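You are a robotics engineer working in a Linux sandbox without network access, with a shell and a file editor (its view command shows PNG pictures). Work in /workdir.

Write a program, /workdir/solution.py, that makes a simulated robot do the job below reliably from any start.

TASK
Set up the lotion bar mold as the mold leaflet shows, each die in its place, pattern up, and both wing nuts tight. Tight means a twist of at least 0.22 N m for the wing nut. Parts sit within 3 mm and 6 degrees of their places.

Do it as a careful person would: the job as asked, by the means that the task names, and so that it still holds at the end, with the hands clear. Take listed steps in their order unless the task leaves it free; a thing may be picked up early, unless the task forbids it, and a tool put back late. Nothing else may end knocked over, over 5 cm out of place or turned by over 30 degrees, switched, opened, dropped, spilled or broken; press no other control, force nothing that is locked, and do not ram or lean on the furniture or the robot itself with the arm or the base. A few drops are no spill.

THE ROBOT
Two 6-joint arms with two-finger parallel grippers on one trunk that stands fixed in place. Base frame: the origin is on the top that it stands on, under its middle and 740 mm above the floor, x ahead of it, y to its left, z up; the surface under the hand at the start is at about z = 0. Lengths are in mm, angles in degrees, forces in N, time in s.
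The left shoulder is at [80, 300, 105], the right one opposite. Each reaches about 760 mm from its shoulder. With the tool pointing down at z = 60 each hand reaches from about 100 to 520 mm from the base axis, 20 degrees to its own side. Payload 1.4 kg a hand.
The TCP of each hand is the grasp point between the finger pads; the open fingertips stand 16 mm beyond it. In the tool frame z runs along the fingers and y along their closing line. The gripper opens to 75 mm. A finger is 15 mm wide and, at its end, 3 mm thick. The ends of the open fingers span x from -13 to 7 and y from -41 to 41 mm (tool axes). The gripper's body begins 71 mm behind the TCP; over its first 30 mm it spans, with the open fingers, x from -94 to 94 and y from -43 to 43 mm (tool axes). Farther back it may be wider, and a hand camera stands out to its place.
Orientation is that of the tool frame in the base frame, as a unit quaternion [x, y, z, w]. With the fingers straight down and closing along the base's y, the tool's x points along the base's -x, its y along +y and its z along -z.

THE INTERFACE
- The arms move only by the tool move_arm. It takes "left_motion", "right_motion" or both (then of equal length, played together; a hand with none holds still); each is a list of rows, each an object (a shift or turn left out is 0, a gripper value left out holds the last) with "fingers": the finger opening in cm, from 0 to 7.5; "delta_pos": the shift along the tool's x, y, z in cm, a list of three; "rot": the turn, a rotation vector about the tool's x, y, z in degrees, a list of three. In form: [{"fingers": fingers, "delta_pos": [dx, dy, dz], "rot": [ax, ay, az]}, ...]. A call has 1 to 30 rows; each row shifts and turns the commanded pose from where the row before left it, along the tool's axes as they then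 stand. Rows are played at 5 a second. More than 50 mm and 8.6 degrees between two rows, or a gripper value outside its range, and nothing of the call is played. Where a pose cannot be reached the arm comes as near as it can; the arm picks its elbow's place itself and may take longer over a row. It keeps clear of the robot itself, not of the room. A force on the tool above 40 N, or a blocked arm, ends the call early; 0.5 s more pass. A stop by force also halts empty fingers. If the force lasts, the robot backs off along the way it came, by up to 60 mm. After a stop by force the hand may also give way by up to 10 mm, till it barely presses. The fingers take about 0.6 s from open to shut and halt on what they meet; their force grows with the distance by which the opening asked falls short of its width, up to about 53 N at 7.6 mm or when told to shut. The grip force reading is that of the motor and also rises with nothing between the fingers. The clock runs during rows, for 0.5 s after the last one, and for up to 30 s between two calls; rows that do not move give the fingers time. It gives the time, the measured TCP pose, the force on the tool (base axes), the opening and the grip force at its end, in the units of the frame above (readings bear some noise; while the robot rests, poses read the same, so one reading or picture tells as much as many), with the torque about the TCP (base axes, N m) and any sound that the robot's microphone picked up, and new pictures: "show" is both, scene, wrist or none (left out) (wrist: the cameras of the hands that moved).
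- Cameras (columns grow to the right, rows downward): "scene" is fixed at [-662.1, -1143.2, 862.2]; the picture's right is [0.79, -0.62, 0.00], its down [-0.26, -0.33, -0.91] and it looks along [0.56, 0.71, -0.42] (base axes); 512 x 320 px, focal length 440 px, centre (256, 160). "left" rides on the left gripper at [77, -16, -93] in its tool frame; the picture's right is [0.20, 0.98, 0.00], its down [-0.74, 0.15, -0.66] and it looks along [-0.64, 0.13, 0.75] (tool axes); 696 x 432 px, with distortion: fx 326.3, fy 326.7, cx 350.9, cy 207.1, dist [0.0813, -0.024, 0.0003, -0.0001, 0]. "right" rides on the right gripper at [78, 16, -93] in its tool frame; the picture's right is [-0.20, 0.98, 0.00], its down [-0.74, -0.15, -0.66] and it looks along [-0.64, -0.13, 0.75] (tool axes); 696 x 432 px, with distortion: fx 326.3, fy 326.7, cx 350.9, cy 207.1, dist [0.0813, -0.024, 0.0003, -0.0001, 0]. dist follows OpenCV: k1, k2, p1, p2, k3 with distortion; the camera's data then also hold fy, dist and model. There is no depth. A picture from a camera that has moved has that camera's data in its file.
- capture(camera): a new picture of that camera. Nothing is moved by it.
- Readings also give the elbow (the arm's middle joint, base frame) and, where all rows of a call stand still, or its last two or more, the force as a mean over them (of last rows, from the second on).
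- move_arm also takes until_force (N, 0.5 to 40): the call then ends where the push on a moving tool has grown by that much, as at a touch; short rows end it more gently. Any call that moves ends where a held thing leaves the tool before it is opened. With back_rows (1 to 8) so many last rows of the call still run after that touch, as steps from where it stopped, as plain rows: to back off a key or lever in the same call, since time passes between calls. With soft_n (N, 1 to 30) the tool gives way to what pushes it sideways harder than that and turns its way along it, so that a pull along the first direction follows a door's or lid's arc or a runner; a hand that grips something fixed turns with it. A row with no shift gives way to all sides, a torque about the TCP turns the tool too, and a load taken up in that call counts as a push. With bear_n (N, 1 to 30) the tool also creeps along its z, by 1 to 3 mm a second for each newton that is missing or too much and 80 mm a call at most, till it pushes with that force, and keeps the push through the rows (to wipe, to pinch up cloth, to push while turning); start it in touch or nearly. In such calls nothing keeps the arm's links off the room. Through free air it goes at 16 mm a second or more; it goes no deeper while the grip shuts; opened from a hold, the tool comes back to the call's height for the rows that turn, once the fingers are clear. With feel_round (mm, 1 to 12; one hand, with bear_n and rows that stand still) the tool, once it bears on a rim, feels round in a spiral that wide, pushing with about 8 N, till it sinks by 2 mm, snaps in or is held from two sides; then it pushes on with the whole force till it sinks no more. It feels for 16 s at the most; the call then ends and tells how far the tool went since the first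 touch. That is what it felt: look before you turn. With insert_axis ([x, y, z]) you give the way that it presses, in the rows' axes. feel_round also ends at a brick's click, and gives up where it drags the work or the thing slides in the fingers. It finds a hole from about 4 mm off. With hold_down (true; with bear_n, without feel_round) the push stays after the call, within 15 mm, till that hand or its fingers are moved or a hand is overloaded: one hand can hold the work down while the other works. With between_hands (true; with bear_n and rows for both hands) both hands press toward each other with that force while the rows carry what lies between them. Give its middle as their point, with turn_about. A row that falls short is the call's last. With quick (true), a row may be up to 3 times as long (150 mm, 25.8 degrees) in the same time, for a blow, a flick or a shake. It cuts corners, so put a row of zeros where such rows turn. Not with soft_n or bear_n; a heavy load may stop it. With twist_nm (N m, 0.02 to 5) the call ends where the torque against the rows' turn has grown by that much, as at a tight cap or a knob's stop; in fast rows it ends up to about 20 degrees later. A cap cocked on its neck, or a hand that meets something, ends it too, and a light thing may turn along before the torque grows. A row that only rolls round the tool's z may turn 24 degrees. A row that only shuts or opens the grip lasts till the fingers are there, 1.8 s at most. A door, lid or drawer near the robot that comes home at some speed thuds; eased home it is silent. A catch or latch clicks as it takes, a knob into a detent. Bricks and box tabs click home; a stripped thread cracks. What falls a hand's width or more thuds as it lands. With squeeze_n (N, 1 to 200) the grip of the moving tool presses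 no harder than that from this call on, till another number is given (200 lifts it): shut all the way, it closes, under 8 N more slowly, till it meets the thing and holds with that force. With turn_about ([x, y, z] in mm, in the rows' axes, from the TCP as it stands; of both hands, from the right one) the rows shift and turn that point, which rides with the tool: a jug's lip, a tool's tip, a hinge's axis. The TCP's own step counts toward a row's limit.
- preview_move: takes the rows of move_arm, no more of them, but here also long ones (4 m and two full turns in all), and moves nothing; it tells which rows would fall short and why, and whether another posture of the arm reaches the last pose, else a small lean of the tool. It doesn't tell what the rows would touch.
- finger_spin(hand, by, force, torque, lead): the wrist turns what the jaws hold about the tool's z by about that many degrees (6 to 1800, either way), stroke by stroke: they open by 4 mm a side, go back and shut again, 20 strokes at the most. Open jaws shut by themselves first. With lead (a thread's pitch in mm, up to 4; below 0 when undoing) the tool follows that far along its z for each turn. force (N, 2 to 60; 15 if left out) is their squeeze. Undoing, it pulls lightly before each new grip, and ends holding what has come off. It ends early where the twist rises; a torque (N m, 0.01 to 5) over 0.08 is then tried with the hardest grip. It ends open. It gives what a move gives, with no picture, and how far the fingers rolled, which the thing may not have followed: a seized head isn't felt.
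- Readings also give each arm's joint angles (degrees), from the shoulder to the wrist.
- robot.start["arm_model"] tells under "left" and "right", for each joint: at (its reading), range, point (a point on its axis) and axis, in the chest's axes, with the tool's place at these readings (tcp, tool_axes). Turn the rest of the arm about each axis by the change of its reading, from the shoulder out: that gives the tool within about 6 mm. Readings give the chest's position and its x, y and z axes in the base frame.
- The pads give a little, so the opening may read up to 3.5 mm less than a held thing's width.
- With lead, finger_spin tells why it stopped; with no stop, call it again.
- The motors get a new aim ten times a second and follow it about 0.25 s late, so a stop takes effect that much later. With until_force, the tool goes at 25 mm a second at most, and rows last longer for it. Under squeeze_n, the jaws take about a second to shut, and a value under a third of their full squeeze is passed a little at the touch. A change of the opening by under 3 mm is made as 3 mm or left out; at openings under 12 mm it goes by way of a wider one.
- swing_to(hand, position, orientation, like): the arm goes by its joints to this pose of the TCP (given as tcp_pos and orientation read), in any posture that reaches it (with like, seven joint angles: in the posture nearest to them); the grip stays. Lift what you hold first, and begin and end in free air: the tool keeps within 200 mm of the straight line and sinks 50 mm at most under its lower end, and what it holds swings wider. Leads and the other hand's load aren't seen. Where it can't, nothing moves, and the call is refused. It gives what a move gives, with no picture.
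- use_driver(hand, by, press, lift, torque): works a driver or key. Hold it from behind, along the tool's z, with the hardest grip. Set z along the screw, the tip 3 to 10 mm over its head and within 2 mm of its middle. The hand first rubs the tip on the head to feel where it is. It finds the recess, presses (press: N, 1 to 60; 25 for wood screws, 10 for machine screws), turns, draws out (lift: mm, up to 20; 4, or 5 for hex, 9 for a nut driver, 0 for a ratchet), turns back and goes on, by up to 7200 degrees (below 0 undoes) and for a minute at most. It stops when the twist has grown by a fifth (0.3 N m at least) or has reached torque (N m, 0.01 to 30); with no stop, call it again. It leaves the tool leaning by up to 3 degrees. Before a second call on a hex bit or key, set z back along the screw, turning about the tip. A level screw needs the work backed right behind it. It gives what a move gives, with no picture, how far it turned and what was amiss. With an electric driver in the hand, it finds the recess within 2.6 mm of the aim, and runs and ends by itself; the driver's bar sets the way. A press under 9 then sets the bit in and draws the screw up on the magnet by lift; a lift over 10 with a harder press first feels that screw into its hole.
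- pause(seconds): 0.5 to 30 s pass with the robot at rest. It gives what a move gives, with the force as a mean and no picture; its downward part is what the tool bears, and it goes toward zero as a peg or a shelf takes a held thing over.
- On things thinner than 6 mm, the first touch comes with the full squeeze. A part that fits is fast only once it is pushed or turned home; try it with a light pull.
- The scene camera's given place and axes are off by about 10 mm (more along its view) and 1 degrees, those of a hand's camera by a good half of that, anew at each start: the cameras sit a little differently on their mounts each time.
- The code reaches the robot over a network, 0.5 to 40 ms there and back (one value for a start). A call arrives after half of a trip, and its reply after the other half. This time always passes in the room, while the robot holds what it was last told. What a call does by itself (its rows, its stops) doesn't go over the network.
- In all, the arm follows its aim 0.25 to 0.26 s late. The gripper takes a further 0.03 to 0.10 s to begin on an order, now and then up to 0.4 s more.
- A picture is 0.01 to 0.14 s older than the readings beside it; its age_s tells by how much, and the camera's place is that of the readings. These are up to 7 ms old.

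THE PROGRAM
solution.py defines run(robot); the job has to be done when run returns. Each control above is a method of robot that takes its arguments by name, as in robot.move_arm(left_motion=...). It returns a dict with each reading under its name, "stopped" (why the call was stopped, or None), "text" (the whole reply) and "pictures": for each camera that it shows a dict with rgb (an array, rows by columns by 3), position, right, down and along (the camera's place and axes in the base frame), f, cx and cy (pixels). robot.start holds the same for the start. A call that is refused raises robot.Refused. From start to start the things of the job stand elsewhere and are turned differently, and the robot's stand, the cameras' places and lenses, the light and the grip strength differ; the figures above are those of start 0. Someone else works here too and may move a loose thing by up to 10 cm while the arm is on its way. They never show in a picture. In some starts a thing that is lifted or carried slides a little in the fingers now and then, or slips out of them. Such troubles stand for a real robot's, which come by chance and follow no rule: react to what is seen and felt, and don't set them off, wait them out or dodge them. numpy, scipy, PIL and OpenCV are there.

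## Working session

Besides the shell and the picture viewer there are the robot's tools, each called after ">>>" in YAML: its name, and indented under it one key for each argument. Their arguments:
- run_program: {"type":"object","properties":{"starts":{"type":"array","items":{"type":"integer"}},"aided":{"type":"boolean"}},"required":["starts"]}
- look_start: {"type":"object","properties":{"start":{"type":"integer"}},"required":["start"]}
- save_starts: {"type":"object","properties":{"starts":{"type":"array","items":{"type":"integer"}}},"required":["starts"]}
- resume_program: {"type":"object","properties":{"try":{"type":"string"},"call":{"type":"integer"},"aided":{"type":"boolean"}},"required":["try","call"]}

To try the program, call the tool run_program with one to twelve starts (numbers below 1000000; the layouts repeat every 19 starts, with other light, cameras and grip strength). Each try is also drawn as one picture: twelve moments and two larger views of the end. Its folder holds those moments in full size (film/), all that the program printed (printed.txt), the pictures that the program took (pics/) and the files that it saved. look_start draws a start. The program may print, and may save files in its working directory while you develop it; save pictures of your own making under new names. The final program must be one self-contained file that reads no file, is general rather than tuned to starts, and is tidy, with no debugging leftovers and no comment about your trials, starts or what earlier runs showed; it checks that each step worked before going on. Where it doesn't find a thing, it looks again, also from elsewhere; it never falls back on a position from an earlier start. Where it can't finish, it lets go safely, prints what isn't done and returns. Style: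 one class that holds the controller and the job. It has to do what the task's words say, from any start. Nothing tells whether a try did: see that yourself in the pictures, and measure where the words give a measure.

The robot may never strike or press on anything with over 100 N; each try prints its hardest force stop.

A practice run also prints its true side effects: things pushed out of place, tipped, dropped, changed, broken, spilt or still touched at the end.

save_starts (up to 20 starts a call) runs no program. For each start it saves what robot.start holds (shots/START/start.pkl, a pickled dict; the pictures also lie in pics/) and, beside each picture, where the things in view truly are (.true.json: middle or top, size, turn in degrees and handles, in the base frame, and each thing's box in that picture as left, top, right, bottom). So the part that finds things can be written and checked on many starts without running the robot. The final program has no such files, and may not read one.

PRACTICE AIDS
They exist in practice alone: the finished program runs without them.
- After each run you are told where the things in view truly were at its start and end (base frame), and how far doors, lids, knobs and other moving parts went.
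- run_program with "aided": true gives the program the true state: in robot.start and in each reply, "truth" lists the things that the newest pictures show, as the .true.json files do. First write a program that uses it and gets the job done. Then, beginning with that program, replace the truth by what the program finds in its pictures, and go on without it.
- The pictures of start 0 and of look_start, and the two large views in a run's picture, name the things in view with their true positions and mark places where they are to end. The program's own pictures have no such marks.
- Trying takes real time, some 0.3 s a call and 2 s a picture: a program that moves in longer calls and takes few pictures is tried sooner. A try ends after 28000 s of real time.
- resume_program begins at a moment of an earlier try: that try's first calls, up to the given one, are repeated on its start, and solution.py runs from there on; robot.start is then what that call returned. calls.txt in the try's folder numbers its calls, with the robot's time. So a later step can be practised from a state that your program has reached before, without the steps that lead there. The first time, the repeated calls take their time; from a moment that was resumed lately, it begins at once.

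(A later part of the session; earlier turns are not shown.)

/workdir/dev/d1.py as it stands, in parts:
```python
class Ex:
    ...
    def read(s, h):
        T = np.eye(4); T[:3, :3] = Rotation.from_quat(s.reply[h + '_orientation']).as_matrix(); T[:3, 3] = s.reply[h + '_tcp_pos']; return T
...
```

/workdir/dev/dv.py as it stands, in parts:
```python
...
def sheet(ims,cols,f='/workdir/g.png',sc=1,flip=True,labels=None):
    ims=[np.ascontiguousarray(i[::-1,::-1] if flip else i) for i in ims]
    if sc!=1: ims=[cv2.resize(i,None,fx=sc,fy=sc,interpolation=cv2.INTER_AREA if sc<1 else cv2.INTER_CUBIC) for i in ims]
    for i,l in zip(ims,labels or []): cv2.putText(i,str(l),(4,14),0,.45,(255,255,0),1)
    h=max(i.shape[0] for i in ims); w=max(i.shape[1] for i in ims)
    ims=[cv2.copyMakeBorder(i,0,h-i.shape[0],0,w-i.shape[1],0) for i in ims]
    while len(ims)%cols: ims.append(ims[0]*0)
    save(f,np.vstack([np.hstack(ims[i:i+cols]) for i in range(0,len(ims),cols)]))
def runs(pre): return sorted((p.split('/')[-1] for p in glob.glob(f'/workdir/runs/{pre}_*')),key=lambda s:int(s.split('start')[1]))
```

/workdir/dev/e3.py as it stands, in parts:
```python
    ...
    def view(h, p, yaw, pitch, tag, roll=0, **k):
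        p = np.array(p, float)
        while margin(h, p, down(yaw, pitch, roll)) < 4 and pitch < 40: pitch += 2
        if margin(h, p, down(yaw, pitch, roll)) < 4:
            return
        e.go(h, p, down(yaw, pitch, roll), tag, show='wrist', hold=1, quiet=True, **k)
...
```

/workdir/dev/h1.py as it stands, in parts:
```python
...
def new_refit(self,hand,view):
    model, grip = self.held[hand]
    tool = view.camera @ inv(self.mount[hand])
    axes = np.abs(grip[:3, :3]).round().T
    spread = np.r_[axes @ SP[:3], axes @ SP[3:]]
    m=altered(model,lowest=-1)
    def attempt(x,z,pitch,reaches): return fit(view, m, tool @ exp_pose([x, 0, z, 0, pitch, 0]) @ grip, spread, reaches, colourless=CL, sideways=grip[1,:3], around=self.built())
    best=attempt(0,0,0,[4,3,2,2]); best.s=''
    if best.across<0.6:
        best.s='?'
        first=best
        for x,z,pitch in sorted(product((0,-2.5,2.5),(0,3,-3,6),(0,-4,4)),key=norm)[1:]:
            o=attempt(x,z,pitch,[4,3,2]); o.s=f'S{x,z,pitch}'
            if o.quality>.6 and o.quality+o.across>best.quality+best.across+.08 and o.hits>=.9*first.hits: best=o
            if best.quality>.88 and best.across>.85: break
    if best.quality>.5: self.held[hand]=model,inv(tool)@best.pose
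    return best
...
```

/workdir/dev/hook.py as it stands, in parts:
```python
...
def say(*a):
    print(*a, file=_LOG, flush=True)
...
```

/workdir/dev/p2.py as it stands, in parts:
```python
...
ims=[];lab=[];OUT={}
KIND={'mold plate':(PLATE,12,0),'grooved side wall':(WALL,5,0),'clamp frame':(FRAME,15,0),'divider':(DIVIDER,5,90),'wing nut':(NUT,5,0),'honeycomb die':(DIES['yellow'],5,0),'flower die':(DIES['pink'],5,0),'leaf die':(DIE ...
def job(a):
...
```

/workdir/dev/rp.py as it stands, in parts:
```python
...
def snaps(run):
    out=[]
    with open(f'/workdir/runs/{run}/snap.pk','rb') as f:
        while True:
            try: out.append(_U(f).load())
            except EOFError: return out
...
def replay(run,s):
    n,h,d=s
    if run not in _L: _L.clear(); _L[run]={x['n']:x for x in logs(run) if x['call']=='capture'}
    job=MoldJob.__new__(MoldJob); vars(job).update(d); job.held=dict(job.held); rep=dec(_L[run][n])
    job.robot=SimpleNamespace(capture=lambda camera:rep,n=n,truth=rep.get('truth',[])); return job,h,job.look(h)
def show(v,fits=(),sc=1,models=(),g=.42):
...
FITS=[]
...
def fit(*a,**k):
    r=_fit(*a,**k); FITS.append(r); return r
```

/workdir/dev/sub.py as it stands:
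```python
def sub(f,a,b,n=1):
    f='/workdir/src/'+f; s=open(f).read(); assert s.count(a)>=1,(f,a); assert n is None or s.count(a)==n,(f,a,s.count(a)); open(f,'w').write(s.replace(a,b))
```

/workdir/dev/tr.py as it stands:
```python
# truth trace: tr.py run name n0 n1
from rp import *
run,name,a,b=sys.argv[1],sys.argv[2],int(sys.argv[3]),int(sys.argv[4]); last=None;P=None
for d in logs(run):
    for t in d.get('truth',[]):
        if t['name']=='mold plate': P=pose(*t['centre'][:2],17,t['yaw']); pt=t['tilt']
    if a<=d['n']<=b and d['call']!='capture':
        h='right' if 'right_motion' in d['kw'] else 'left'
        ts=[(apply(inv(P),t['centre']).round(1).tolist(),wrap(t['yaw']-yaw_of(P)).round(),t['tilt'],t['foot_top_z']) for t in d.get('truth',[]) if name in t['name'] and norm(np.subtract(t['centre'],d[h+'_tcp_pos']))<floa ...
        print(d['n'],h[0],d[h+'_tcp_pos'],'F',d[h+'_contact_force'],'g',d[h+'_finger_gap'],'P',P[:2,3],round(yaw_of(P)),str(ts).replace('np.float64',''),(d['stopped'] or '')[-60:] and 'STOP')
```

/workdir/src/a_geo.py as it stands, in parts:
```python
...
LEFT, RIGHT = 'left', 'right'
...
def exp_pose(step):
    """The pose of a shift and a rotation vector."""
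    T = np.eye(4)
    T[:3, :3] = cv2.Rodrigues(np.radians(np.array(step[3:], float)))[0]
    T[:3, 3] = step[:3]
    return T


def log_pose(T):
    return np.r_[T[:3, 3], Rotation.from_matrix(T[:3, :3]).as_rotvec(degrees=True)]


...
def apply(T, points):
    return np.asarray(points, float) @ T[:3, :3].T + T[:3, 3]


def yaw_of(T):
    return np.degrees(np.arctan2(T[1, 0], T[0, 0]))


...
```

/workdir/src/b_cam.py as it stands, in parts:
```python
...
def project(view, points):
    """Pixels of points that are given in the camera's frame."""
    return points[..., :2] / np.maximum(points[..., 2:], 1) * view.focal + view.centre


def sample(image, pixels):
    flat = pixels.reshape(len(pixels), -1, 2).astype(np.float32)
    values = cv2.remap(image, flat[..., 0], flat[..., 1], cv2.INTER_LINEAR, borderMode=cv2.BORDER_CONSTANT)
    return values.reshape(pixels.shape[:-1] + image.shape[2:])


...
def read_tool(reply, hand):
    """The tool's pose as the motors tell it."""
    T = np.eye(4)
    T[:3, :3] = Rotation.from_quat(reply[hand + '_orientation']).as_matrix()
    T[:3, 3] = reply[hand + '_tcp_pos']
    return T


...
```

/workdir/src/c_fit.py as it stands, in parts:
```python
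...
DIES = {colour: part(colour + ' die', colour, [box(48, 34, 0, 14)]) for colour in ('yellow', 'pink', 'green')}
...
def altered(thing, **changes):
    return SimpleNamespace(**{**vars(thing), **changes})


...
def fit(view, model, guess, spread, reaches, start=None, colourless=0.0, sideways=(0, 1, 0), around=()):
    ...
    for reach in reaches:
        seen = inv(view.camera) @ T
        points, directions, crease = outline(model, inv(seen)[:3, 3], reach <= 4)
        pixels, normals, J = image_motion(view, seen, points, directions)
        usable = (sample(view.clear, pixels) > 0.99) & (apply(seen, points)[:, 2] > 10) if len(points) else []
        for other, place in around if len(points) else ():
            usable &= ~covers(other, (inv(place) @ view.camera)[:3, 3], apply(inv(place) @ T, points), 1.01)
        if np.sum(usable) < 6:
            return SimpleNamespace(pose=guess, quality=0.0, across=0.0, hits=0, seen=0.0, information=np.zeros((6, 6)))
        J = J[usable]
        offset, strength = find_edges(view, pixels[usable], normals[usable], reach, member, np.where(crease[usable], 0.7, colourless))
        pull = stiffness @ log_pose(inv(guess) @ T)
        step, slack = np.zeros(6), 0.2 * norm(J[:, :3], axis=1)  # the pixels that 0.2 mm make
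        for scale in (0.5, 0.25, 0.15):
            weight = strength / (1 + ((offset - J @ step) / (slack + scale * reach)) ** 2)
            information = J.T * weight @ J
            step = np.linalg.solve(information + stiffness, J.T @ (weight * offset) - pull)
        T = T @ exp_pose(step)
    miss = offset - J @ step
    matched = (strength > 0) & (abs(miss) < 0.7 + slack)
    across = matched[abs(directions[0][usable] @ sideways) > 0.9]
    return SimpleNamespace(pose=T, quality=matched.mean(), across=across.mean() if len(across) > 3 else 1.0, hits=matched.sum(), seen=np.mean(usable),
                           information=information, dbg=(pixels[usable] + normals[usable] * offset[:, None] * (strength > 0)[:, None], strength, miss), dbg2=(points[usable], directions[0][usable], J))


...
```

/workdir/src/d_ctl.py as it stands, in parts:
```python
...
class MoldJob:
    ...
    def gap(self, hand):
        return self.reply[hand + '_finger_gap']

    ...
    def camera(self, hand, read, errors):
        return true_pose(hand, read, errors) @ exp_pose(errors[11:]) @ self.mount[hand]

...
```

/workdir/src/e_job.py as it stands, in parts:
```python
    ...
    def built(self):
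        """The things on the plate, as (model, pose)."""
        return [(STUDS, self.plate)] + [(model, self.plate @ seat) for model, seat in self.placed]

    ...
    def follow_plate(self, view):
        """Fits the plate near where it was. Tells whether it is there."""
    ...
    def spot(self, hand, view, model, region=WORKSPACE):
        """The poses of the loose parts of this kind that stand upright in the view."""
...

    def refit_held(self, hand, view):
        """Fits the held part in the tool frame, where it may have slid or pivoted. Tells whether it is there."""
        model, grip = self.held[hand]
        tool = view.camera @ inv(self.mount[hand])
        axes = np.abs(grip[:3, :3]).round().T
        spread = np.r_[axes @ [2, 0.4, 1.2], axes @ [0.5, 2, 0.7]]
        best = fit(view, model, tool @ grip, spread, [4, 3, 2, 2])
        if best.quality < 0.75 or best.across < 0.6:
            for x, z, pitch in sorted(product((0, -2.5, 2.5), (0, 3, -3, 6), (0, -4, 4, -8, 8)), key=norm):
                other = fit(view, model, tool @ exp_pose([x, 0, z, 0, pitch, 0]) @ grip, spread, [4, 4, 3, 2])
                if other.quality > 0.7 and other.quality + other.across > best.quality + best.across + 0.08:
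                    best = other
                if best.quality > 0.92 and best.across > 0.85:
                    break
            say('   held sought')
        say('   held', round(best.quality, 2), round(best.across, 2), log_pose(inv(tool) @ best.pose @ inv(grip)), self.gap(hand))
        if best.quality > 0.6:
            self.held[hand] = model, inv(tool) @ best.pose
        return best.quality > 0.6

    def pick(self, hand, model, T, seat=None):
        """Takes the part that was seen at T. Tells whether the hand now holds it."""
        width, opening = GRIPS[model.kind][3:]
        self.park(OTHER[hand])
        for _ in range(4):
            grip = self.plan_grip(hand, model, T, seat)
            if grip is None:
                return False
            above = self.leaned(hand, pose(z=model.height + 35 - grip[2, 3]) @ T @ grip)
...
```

```bash
cd /workdir/dev && python3 - <<'E'
s=open('h1.py').read()
s=s.replace("    if best.across<0.6:","    if best.seen*len(m.points)<0 or best.usable<15: return best\n    if best.across<0.6:")
open('h1.py','w').write(s)
from sub import sub
sub('c_fit.py','hits=0, seen=0.0','hits=0, usable=0, seen=0.0')
sub('c_fit.py','hits=matched.sum(), seen','hits=matched.sum(), usable=len(matched), seen')
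E
for k in divider die frame nut; do echo $k; python3 h1.py $k 033 | cut -c5-; done
```

```text
divider
start19 28 sought 0 q [0. 1. 0. 1.] mean [ 0.1 -0.2  0.2 -0. ] max [0.8 1.8 1.2 1.3]
start21 37 sought 0 q [0.   0.98 0.   1.  ] mean [ 0.3 -0.2  0.3  0.3] max [1.1 1.4 1.7 1. ]
start23 20 sought 0 q [0.9  0.96 1.   1.  ] mean [-0.6  0.5 -0.5 -0.2] max [1.2 1.3 1.3 1.7]
start24 24 sought 0 q [0.   0.97 0.   1.  ] mean [-0.  -0.7  0.2  0.2] max [0.9 1.4 1.4 1.7]
start25 21 sought 0 q [0.   0.97 0.   1.  ] mean [-0.4 -0.8 -0.7 -0. ] max [0.9 1.8 2.1 0.7]
start26 28 sought 0 q [0.   0.96 0.   1.  ] mean [ 0.1  0.3 -0.7 -0.3] max [0.7 1.6 2.1 1. ]
[0.47 0.71 0.76 0.61] p95 [0.86 1.45 1.36 0.97]
die
start19 21 sought 0 q [0.85 0.97 0.8  0.98] mean [ 0.1 -0.  -0.7  0.1] max [1.2 1.2 1.8 2.1]
start21 24 sought 0 q [0.82 0.96 0.75 0.96] mean [ 0.3  0.6 -0.6 -0. ] max [1.6 1.4 1.6 1.3]
start22 39 sought 0 q [0.93 0.99 0.94 0.98] mean [  -1.2   -0.4   -1.1 -151.1] max [  2.1   2.6   2.  179.9]
start23 18 sought 0 q [0.86 0.98 0.94 1.  ] mean [-0.6 -0.  -1.  -0.4] max [2.2 0.7 1.8 0.9]
start24 21 sought 0 q [0.86 0.94 0.8  0.98] mean [-0.1  0.  -1.  -0.1] max [2.  0.8 1.5 0.8]
start25 22 sought 1 q [0.87 0.97 0.96 1.  ] mean [-0.3  0.1 -0.8 -0.2] max [1.7 1.1 1.5 0.9]
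start26 22 sought 0 q [0.87 0.95 0.84 0.95] mean [ 0.2 -0.2 -0.4  0.3] max [1.5 1.6 0.9 1. ]
start27 45 sought 0 q [0.88 0.96 0.85 0.98] mean [-0.4 -0.3 -0.7  0. ] max [1.7 1.1 1.6 0.9]
[ 0.87  0.55  0.93 70.46] p95 [  1.7    1.11   1.53 178.79]
frame
start21 10 sought 0 q [0.83 0.93 0.81 0.93] mean [ 0.8 -0.7 -0.2 -0.1] max [1.5 1.3 0.6 0.6]
start23 10 sought 0 q [0.89 0.94 0.88 0.92] mean [ 0.8 -0.  -0.4  0.1] max [1.1 0.6 0.9 0.5]
start24 7 sought 0 q [0.81 0.94 0.8  0.94] mean [-0.2 -0.  -0.2 -0.3] max [0.7 0.3 0.7 0.7]
start25 10 sought 0 q [0.85 0.92 0.82 0.91] mean [-0.4 -0.3 -0.5 -0.3] max [0.8 0.7 0.8 0.9]
start26 10 sought 0 q [0.81 0.9  0.82 0.89] mean [ 0.1 -0.4 -0.3  0.1] max [0.5 0.8 0.6 0.5]
[0.62 0.5  0.42 0.43] p95 [1.12 0.93 0.77 0.84]
nut
start21 10 sought 0 q [0.8  0.86 0.67 0.85] mean [ 0.7  0.3  0.3 -0.2] max [1.1 1.5 1.4 0.9]
start23 21 sought 0 q [0.9  0.95 0.85 0.92] mean [ 0.2 -0.2 -0.4  0.6] max [0.9 1.5 1.4 1.5]
start24 12 sought 1 q [0.74 0.86 0.67 0.82] mean [ 0.1  0.2  0.3 -0.1] max [0.8 2.1 2.9 1.8]
start25 11 sought 0 q [0.83 0.91 0.77 0.88] mean [-0.4  0.1 -0.  -0.2] max [1.2 0.4 1.4 1.1]
start26 12 sought 1 q [0.75 0.81 0.67 0.77] mean [-0.1  0.1 -0.2  0.6] max [1.2 1.4 1.4 1.6]
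[0.56 0.82 0.74 0.85] p95 [0.95 1.46 1.38 1.51]
```

```bash
cd /workdir/dev && python3 - <<'E'
from sub import sub
s=open('../src/e_job.py').read()
a=s.index('    def refit_held'); b=s.index('    def pick(')
s=s[:a]+'''    def refit_held(self, hand, view):
        """Fits the held part in the tool frame, where it may have slid or pivoted. Tells whether it is there."""
        model, grip = self.held[hand]
        tool = view.camera @ inv(self.mount[hand])
        axes = np.abs(grip[:3, :3]).round().T
        spread = np.r_[axes @ [1.5, 0.4, 0.8], axes @ [0.5, 1, 0.7]]

        def slid(x, z, pitch):
            return fit(view, altered(model, lowest=-1), tool @ exp_pose([x, 0, z, 0, pitch, 0]) @ grip, spread, [4, 3, 2, 2],
                       colourless=0.45, sideways=grip[1, :3], around=self.built())

        best = still = slid(0, 0, 0)
        if still.usable < 15:
            return False
        if still.across < 0.6 or still.quality < 0.7:
            for slide in sorted(product((0, -2.5, 2.5), (0, 3, -3, 6), (0, -4, 4)), key=norm)[1:]:
                other = slid(*slide)
                if other.hits >= still.hits and other.quality + other.across > best.quality + best.across + 0.08:
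                    best = other
                if best.quality > 0.92 and best.across > 0.85:
                    break
            say('   held sought')
        say('   held', round(best.quality, 2), round(best.across, 2), log_pose(inv(tool) @ best.pose @ inv(grip)), self.gap(hand))
        if best.quality > 0.6:
            self.held[hand] = model, inv(tool) @ best.pose
        return best.quality > 0.6

'''+s[b:]
open('../src/e_job.py','w').write(s)
E
cat > h2.py <<'E'
from rp import *
import rp,time; rp.say=lambda *a:None
rng=np.random.default_rng(1); R={}
for run in runs('033')[:7:2]:
    cnt=0
    for s in snaps(run):
        n,h,d=s
        if not d['held'][h]: cnt=0; continue
        cnt+=1
        if cnt!=3 or h!=LEFT: continue
        job,h,v=replay(run,s)
        for _ in range(3): job.refit_held(h,v)
        m,g=job.held[h]
        for k in range(3):
            sl=[rng.normal()*.7,0,rng.uniform(2,7),0,rng.uniform(-6,6),0]
            job.held[h]=m,inv(exp_pose(sl))@g; job.refit_held(h,v); job.refit_held(h,v)
            e=log_pose(inv(g)@job.held[h][1]); e=np.r_[g[:3,:3]@e[:3],g[:3,:3]@e[3:]]
            R.setdefault(m.kind,[]).append(e[[0,2,4]])
for k,r in R.items(): r=abs(np.array(r)); print(k,len(r),'median',np.median(r,0),'p90',np.percentile(r,90,axis=0),'max',r.max(0))
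E
time python3 h2.py
```

```text
die 39 median [0.36 0.61 0.46] p90 [0.96 3.33 3.43] max [5.72 5.75 8.47]
wall 18 median [0.25 2.06 0.33] p90 [0.73 4.83 1.32] max [0.8  7.47 2.6 ]
divider 36 median [1.62 3.66 1.16] p90 [2.75 6.03 3.5 ] max [3.61 6.43 5.68]
frame 6 median [0.   0.   0.01] p90 [0.   0.01 0.01] max [0.01 0.01 0.01]
nut 12 median [1.86 1.87 2.07] p90 [2.91 2.73 4.01] max [4.17 4.43 4.32]
real	0m16.151s
user	0m16.265s
sys	0m0.165s
```

```bash
cd /workdir && python3 - <<'E'
import re,glob,numpy as np
np.set_printoptions(suppress=True,precision=2,linewidth=150)
R={}
for f in glob.glob('runs/033_*/dev.txt'):
    for l in open(f):
        if l.startswith('====='): k=l.split()[-1]
        if l.startswith('  seated'): R.setdefault(k,[]).append([float(x) for x in re.findall(r'-?\d+\.?\d*',l)])
for k,r in R.items(): r=np.array(r); print(k,len(r),'\n min',r.min(0),'\n max',r.max(0))
E
sed -n '/^CHECKPOINT.*clamp/,$p' runs/033_start24/dev.txt | grep -v "   plate" | sed 's/np.float64//g' | cut -c1-150 | awk '/turned 1.5/{c++; if(c%3)next} {print}' | head -70
```

```text
die 21 
 min [ 0.76  1.   -1.41 -0.6  -1.19 -0.53 -1.41 -0.82] 
 max [1.   1.   1.38 0.67 1.5  0.84 1.36 0.73]
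wall 12 
 min [ 0.59  0.74 -0.8  -0.5  -3.93 -0.57 -0.31 -0.24] 
 max [ 0.93  1.    0.91  0.48 -0.33  0.96  0.48  0.22]
divider 23 
 min [ 0.79  1.   -0.56 -0.67 -2.43 -0.5  -0.57 -1.03] 
 max [1.   1.   0.47 0.51 0.37 0.64 0.77 0.68]
frame 5 
 min [ 0.73  0.87 -0.43  0.19 -0.35  0.14 -0.09 -0.1 ] 
 max [0.8  0.92 0.74 0.7  0.17 1.05 0.2  0.09]
nut 10 
 min [ 0.93  1.   -1.03 -0.29 -0.23 -0.1  -0.38 -0.02] 
 max [0.98 1.   0.2  1.13 1.27 0.11 0.13 0.02]
CHECKPOINT 872 clamp t 1044.0
  nut 0.73 [109.75  -0.12  50.5 ] [-0.2 -0.4] [([389.0, 180.0, 77.0], 53.0, 0, [67.0, 88.0]), ([240.0, 18.0, 76.0], 13.0, 0, [66.0, 87.0])]
  turned 180 179.8 0.05 16.8 [(76.0, -126.0), (76.0, 13.0)] [[57.0, 65.0]] [47.0]
  nut 0.75 [108.94  -0.22  50.72] [0.21 1.42] [([389.0, 180.0, 76.0], -126.0, 0, [66.0, 87.0]), ([240.0, 18.0, 76.0], 13.0, 0, [66.0, 87.0])]
  turned 180 179.7 0.02 16.8 [(76.0, 56.0), (76.0, 13.0)] [[57.0, 65.0]] [47.0]
  nut 0.68 [109.28  -0.32  49.91] [-0.81  0.98] [([389.0, 180.0, 76.0], 56.0, 0, [65.0, 86.0]), ([240.0, 18.0, 76.0], 13.0, 0, [66.0, 87.0])]
  turned 180 178.3 0.35 15.8 [(75.0, -102.0), (76.0, 13.0)] [[57.0, 66.0]] [47.0]
  nut 0.68 [109.18  -0.24  49.47] [-0.44 20.44] [([389.0, 179.0, 75.0], -101.0, 0, [65.0, 86.0]), ([240.0, 18.0, 76.0], 13.0, 0, [66.0, 87.0])]
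HALT 903 left stopped in row 10 (left hand): the torque grew by the amount asked; the commanded pose is now the measured one []
  turned 180 22.5 -0.08 15.8 [(75.0, -104.0), (76.0, 13.0)] [[57.0, 66.0]] [47.0]
  nut 0.6 [110.68   0.25  49.24] [-0.22 19.87] [([389.0, 179.0, 75.0], -104.0, 0, [65.0, 86.0]), ([240.0, 18.0, 76.0], 13.0, 0, [66.0, 87.0])]
  turned -130 -129.8 -0.07 15.8 [(76.0, 5.0), (76.0, 13.0)] [[57.0, 65.0]] [47.0]
TIGHTEN 10
  nut 0.59 [-110.28    0.25   50.07] [-0.4   0.33] [([389.0, 179.0, 76.0], 5.0, 0, [65.0, 86.0]), ([240.0, 18.0, 76.0], 13.0, 0, [66.0, 87.0])]
  turned 180 179.8 0.05 16.8 [(76.0, 5.0), (76.0, -165.0)] [[57.0, 65.0]] [47.0]
  nut 0.61 [-110.69    0.36   50.01] [-0.06  1.43] [([389.0, 179.0, 76.0], 5.0, 0, [65.0, 86.0]), ([240.0, 17.0, 76.0], -165.0, 0, [65.0, 86.0])]
HALT 931 left stopped in row 16 (left hand): the torque grew by the amount asked; the commanded pose is now the measured one []
  turned 180 129.0 0.0 15.8 [(76.0, 5.0), (75.0, 87.0)] [[57.0, 65.0]] [47.0]
  turned 1.5 0.8 0.44 15.8 [(76.0, 5.0), (75.0, 86.0)] [[57.0, 65.0]] [47.0]
  turned 1.5 1.2 0.61 15.8 [(76.0, 5.0), (75.0, 82.0)] [[57.0, 65.0]] [47.0]
  turned 1.5 1.4 0.63 15.8 [(76.0, 5.0), (75.0, 78.0)] [[57.0, 65.0]] [47.0]
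  turned 1.5 1.8 0.6 15.8 [(76.0, 4.0), (75.0, 74.0)] [[57.0, 65.0]] [46.0]
TIGHTEN 11
  nut 0.66 [110.03  -0.04  48.49] [ -0.75 -20.22] [([389.0, 179.0, 76.0], 4.0, 0, [65.0, 86.0]), ([237.0, 19.0, 75.0], 73.0, 0, [65.0, 86.0])]
HALT 954 left stopped in row 10 (left hand): the torque grew by the amount asked; the commanded pose is now the measured one []
  turned 140 112.8 0.07 15.8 [(75.0, -89.0), (75.0, 73.0)] [[57.0, 65.0]] [46.0]
  turned 1.5 0.3 0.38 15.8 [(76.0, -90.0), (75.0, 73.0)] [[57.0, 65.0]] [46.0]
  turned 1.5 1.2 0.67 15.8 [(76.0, -93.0), (76.0, 73.0)] [[57.0, 65.0]] [46.0]
  turned 1.5 1.5 0.7 15.8 [(76.0, -97.0), (76.0, 73.0)] [[57.0, 65.0]] [46.0]
  turned 1.5 1.2 0.73 16.2 [(76.0, -101.0), (76.0, 73.0)] [[57.0, 66.0]] [46.0]
TIGHTEN 10
  nut 0.62 [-109.9    -0.47   48.44] [-1.57 21.98] [([389.0, 178.0, 75.0], -102.0, 0, [65.0, 86.0]), ([237.0, 19.0, 75.0], 73.0, 0, [65.0, 86.0])]
HALT 972 left None [('left hand out of reach, approached as far as the arm can', 'row 4 (row 4: joint 6 at its end (1 is at the shoulder); short by 7.
HALT 973 left None [('left hand out of reach, approached as far as the arm can', 'row 1 (row 1: joint 6 at its end (1 is at the shoulder); short by 8.
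HALT 974 left None [('left hand out of reach, approached as far as the arm can', 'row 1 (row 1: joint 6 at its end (1 is at the shoulder); short by 8.
HALT 975 left None [('left hand out of reach, approached as far as the arm can', 'row 1 (row 1: joint 6 at its end (1 is at the shoulder); short by 8.
HALT 976 left None [('left hand out of reach, approached as far as the arm can', 'row 1 (row 1: joint 6 at its end (1 is at the shoulder); short by 9.
  nut 0.57 [-109.83   -0.14   48.18] [-0.27  0.95] [([389.0, 178.0, 75.0], -102.0, 0, [65.0, 86.0]), ([237.0, 19.0, 75.0], 73.0, 0, [65.0, 86.0])]
HALT 983 left stopped in row 9 (left hand): the torque grew by the amount asked; the commanded pose is now the measured one []
  turned 70 19.2 -0.01 15.8 [(75.0, -102.0), (75.0, 73.0)] [[57.0, 65.0]] [46.0]
  turned 1.5 0.5 0.41 15.8 [(75.0, -102.0), (75.0, 73.0)] [[57.0, 65.0]] [46.0]
  turned 1.5 1.1 0.75 15.8 [(76.0, -103.0), (76.0, 71.0)] [[57.0, 65.0]] [46.0]
  turned 1.5 1.1 0.8 15.8 [(75.0, -103.0), (75.0, 69.0)] [[57.0, 65.0]] [45.0]
```

```bash
cd /workdir/dev && python3 tr.py 033_start26 flower 162 171 100 | cut -c1-150; python3 tr.py 033_start26 nut 1080 1090 40 | cut -c1-150; grep -B14 "TROUBLE 669" ../runs/033_start23/dev.txt | grep "plate" | cut -c1-90; grep -B30 "TROUBLE 326" ../runs/033_start21/dev.txt | grep -v "plate" | cut -c1-100
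```

```text
162 r [224.2, 11.6, 77.2] F [-0.1, -0.6, 1.1] g 33.9 P [338. 156.] -112 [([188.1, -43.7, 47.0], (175.0), 1, [56.0, 71.0])] 
164 r [224.4, 12.0, 36.9] F [-6.2, -2.3, 21.8] g 33.9 P [338. 156.] -112 [([188.6, -42.4, 8.0], (175.0), 2, [17.0, 33.0])] 
165 r [223.2, 9.3, 30.7] F [-11.7, -8.5, 35.4] g 33.9 P [338. 156.] -112 [([188.6, -42.4, 9.0], (175.0), 2, [18.0, 33.0])] 
166 r [224.5, 9.6, 37.8] F [-3.9, -2.0, 14.6] g 33.9 P [338. 156.] -112 [([190.5, -41.7, 8.0], (175.0), 2, [18.0, 33.0])] STOP
167 r [223.6, 8.3, 31.3] F [-11.1, -5.0, 27.9] g 33.9 P [338. 156.] -112 [([190.5, -41.7, 8.0], (175.0), 2, [17.0, 33.0])] 
168 r [223.3, 7.5, 30.7] F [-10.3, -4.2, 36.5] g 33.9 P [338. 156.] -112 [([190.5, -41.7, 8.0], (175.0), 2, [18.0, 33.0])] 
169 r [224.0, 6.9, 37.3] F [-2.6, -2.3, 14.1] g 33.9 P [338. 156.] -112 [([193.3, -40.6, 8.0], (175.0), 2, [17.0, 33.0])] STOP
170 r [219.1, 8.5, 38.3] F [-9.2, -2.4, 16.4] g 55.1 P [338. 156.] -112 [([193.5, -43.7, -10.0], (174.0), 0, [0.0, 14.0])] 
171 r [222.5, 8.0, 51.3] F [-1.5, -1.3, -0.7] g 55.7 P [338. 156.] -112 [([193.5, -43.7, -10.0], (174.0), 0, [0.0, 14.0])] 
1080 l [234.0, 259.6, 150.4] F [1.9, -1.2, 1.5] g 51.6 P [304. 174.] -93 [] 
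1082 l [317.9, 313.3, 117.4] F [1.2, -1.4, 0.6] g 51.6 P [304. 174.] -93 [] 
1083 l [318.1, 314.0, 107.5] F [0.4, -0.7, 0.6] g 51.6 P [304. 174.] -93 [] 
1085 l [316.8, 314.1, 101.4] F [-1.1, -1.1, 4.9] g 51.6 P [304. 174.] -93 [] STOP
1086 l [308.9, 311.7, 99.1] F [3.9, 5.8, 37.0] g 50.5 P [304. 174.] -93 [([-109.1, -0.7, 58.0], (-128.0), 0, [65.0, 86.0])] 
1087 l [310.1, 317.4, 105.2] F [1.7, -0.2, 13.4] g 51.3 P [304. 174.] -93 [] STOP
1088 l [306.5, 320.5, 102.5] F [1.0, 0.9, 2.0] g 51.6 P [304. 174.] -93 [] STOP
1089 l [309.5, 280.3, 81.9] F [2.9, -0.2, -0.1] g 51.6 P [304. 174.] -93 [([-109.1, -0.7, 58.0], (-128.0), 0, [65.0, 86.0])] 
1090 l [311.1, 282.3, 81.5] F [-1.5, 0.1, -0.1] g 16.8 P [303. 173.] -93 [([-110.2, 0.2, 58.0], (-128.0), 0, [65.0, 86.0])] 
   plate 0.93 0.0 0.2 [-0.    0.    0.02 -0.03 -0.02 -0.01]
   plate 1.0 1.0 0.25 [ 0.23 -0.75  0.39 -0.03  0.07 -0.01]
   plate 1.0 1.0 0.02 [-0.58  0.    0.11 -0.01  0.1   0.18]
   plate 1.0 1.0 0.02 [-0.61  0.    0.1  -0.01  0.1   0.2 ]
   plate 0.93 0.0 0.2 [ 0.    0.01 -0.01 -0.02 -0.02 -0.01]
   plate 0.93 0.0 0.2 [ 0.    0.01 -0.01 -0.03 -0.02 -0.01]
   plate 1.0 1.0 0.25 [ 0.57  0.22 -0.   -0.   -0.   -0.05]
   plate 0.8 1.0 0.03 [-0.39  0.    0.11 -0.01  0.11  0.15]
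   plate 0.8 1.0 0.03 [-0.4   0.    0.11 -0.01  0.1   0.18]
CHECKPOINT 307 got2 t 406.8
   held 0.92 0.96 [ 0.57 -0.32  2.18 -0.19 -0.87 -0.08] 33.8
  miss [-0.96  2.53 24.44 -0.81  0.84  0.77] True
   held 0.92 0.98 [-0.32  0.17  0.61  0.02  0.11  0.09] 33.8
  miss [-1.11  3.78  8.56  0.21  0.32 -0.05] True
   held sought
   held 0.72 0.78 [ 0.26 -0.08 -0.35 -0.09  0.37  0.05] 33.8
  trim [0.16 0.06 0.4  0.02 0.32 0.03] 13.8
   held sought
   held 0.74 0.9 [-2.15 -0.2   3.82 -0.04 -2.68 -0.18] 33.8
   held sought
   held 0.66 0.82 [ 0.31 -0.07 -0.52 -0.03  0.17  0.11] 33.8
  tap [0 0] [-0.41  0.93  2.05  0.26  0.25 -0.24] 2.2 4.5
   held sought
   held 0.63 0.78 [ 0.69  0.19 -1.38  0.03  0.97  0.09] 33.8
  home [ 0.7   0.65  3.47  0.11 -1.21 -0.46] [-4.2, 0.1, 9.6]
   held sought
   held 0.67 0.78 [ 0.38  0.48 -0.71  0.16  0.49  0.41] 33.8
  home [ 1.35  0.12  4.23  0.27 -2.08 -0.98] [-0.6, -2.2, 17.3]
   held sought
   held 0.67 0.74 [ 0.19 -0.08 -0.35  0.11  0.18  0.01] 33.8
  home [ 1.74  0.12  4.5   0.02 -2.44 -0.98] [-2.5, -2.9, 23.7]
TROUBLE 326 the green die sticks on its way in
```

```bash
cd /workdir/dev && sed -n '/^HALT 1055/,/^HALT 1085/p' ../runs/033_start26/dev.txt | grep -v HALT | sed 's/np.float64//g' | cut -c1-100 | tail -22; python3 - <<'E'
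from rp import *
S=snaps('033_start23'); print([s[0] for s in S if 650<s[0]<672])
E
```

```text
   plate 0.02 0.05 0.47 [  4.94 -27.07   0.13  -0.01  -0.02   2.08]
   plate 0.03 0.06 0.49 [-0.51 -0.39 -0.02  0.    0.    0.51]
   plate 0.1 0.22 0.58 [ -0.38 -20.65   0.01  -0.01   0.     7.45]
   plate 0.03 0.08 0.34 [2.6  0.59 0.12 0.02 0.02 0.53]
   plate 0.0 1.0 0.23 [ 0.11 -1.81  0.02  0.03  0.    0.  ]
   plate 0.08 0.19 0.5 [-2.09  0.67  0.01 -0.01  0.02 -0.67]
   plate 0.09 0.18 0.7 [ -2.38 -21.26  -0.05  -0.01  -0.     5.95]
   plate 0.72 1.0 0.1 [-0.   -0.03  0.04  0.    0.01  0.02]
   plate 0.72 1.0 0.1 [-0.   -0.03  0.04  0.    0.01  0.02]
   plate 0.04 0.04 0.45 [-2.19  0.3   0.    0.01 -0.01  1.79]
   plate 0.04 0.0 0.35 [ 0.    3.67 -0.    0.01  0.03 -7.37]
   plate 0.0 0.0 0.17 [ 0.    0.    0.05 -0.03  0.02 -0.  ]
   plate 0.0 0.0 0.17 [ 0.    0.    0.05 -0.03  0.02 -0.  ]
   plate 0.04 0.07 0.44 [-0.44 -0.94 -0.03  0.01  0.01  1.13]
   plate 0.1 0.21 0.52 [ -1.2  -21.83  -0.06   0.01  -0.     6.64]
   plate 0.05 1.0 0.24 [-0.    1.1   0.01  0.01 -0.01 -0.23]
   plate 0.06 1.0 0.24 [-5.32  3.57 -0.    0.01 -0.   -1.06]
   plate 0.08 0.06 0.15 [-0.18 -0.09 -0.01  0.01 -0.   -0.16]
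   plate 0.07 0.14 0.15 [-0.81  1.04 -0.    0.   -0.    0.58]
   plate 0.99 0.98 0.53 [-0.01  0.11  0.07  0.   -0.    0.  ]
   plate 0.98 0.92 0.55 [-0.63  0.56  0.11 -0.22 -0.14 -0.08]
  nut 0.61 [-108.9     0.45   46.59] [ 0.94 -0.23] [([298.0, 64.0, 76.0], 167.0, 0, [66.0, 87.0]), (
[658, 661, 663, 665, 667, 669, 671]
```

```bash
cd /workdir/dev && sed -n '/^HALT 1055/,/^HALT 1085/p' ../runs/033_start26/dev.txt | grep -v HALT | sed 's/np.float64//g' | cut -c1-90 | grep -v "plate 0.[01]" | head -12; python3 - <<'E'
from rp import *
import rp; rp.say=lambda *a:None
ims=[]
for run,n in (('033_start23',661),('033_start23',665),('033_start26',1058),('033_start26',1084)):
    S=snaps(run); s=min(S,key=lambda s:abs(s[0]-n)); job,h,v=replay(run,s); FITS.clear(); P=job.plate; print(s[0],job.follow_plate(v),P[:3,3],yaw_of(P),[(round(f.quality,2),round(f.across,2),round(f.seen,2)) for f in FITS])
    ims.append(show(v,FITS[:1],1))
sheet(ims,2)
E
```

```text
  turned -20 -0.6 -0.1 16.8 [(76.0, 147.0), (75.0, 119.0)] [[57.0, 66.0]] [-113.0]
   plate 0.27 0.0 0.56 [ 0.    0.4  -0.01  0.01 -0.    0.  ]
   plate 0.32 0.48 0.56 [-4.16  0.4  -0.01 -0.01 -0.01  0.01]
  nut 0.69 [-112.87   -4.19   45.65] [-2.4   0.21] [([297.0, 53.0, 76.0], 147.0, 0, [66.0,
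  nut 0.0 [-110.     -0.     45.65] [0. 0.] [([298.0, 64.0, 76.0], 167.0, 0, [66.0, 87.0])
   plate 0.72 1.0 0.1 [-0.   -0.03  0.04  0.    0.01  0.02]
   plate 0.72 1.0 0.1 [-0.   -0.03  0.04  0.    0.01  0.02]
   plate 0.99 0.98 0.53 [-0.01  0.11  0.07  0.   -0.    0.  ]
   plate 0.98 0.92 0.55 [-0.63  0.56  0.11 -0.22 -0.14 -0.08]
  nut 0.61 [-108.9     0.45   46.59] [ 0.94 -0.23] [([298.0, 64.0, 76.0], 167.0, 0, [66.0,
661 False [327.7  177.55  16.51] -129.1619640710915 [(np.float64(1.0), np.float64(1.0), np.float64(0.03)), (np.float64(1.0), np.float64(1.0), np.float64(0.03))]
665 False [326.97 177.85  16.9 ] -129.1672990004734 [(np.float64(1.0), np.float64(1.0), np.float64(0.02)), (np.float64(1.0), np.float64(1.0), np.float64(0.02))]
1060 False [339.21 153.19  17.  ] -113.05605494142857 [(np.float64(0.26), np.float64(0.0), np.float64(0.56)), (np.float64(0.65), np.float64(0.59), np.float64(0.52))]
1084 True [302.19 173.58  17.02] -93.39902713091178 [(np.float64(0.98), np.float64(0.94), np.float64(0.55))]
```

View /workdir/g.png

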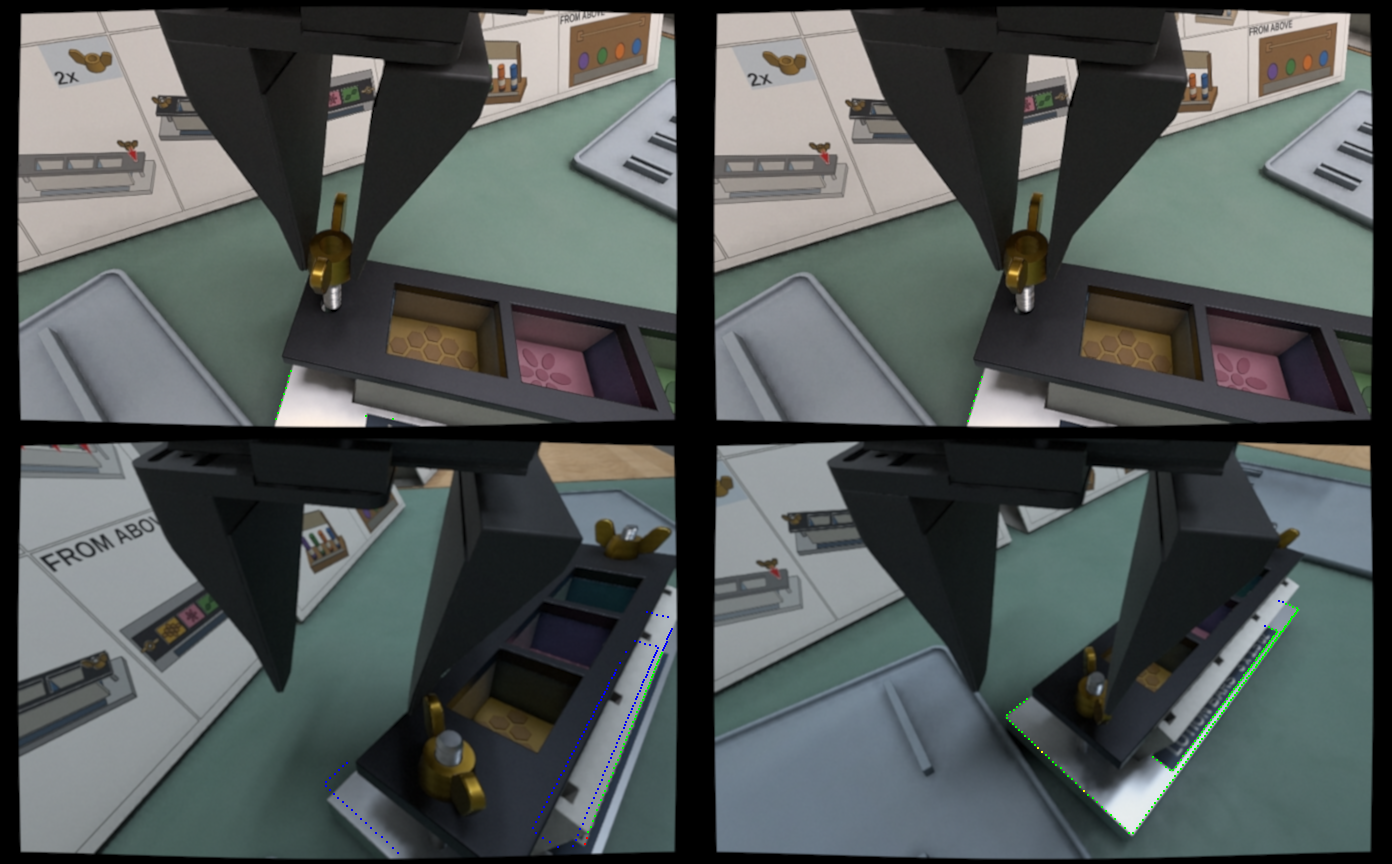

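```bash
cd /workdir/dev && cat > d1.py <<'E'
from rp import *
import rp; rp.say=lambda *a:None
# collect rectified top faces of dies in spotting views
out=[]
for run in runs('033')+runs('032'):
    for s in snaps(run):
        n,h,d=s
        if d['plate'] is None or d['held'][h] or len(d['placed'])>2 or n<64: continue
        if d['reply'][h+'_tcp_pos'][2]>100: continue
        job,h,v=replay(run,s); c=v.camera@inv(job.mount[h])
        for col,m in DIES.items():
            if any(p is m for p,_ in job.placed): continue
            for T in job.spot(h,v,m,(c[:2,3]-60,c[:2,3]+60)):
                t=[t for t in job.robot.truth if t['name']=={'yellow':'honeycomb die','pink':'flower die','green':'leaf die'}[col]]
                if not t: continue
                g=np.dstack([*np.meshgrid(np.arange(-24,24.1,.4),np.arange(-17,17.1,.4)),np.full((86,121),14)])
                p=project(v,apply(inv(v.camera)@T,g)); out.append((run,n,col,t[0]['tilt'],sample(v.light,p),sample(v.clear,p),T,v if t[0]['tilt']>90 or len(out)%2==0 else None))
pickle.dump([o[:7] for o in out],open('dies.pk','wb')); print(len(out),sum(o[3]>90 for o in out))
sel=[o for o in out if o[3]>90][:7]+out[::5][:14]
sheet([(255*np.clip(o[4]/np.percentile(o[4],98),0,1)**.45).astype(np.uint8) for o in sel],7,sc=1.5,flip=False)
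E
rm -f ../g.png; python3 d1.py
```

```text
96 3
```

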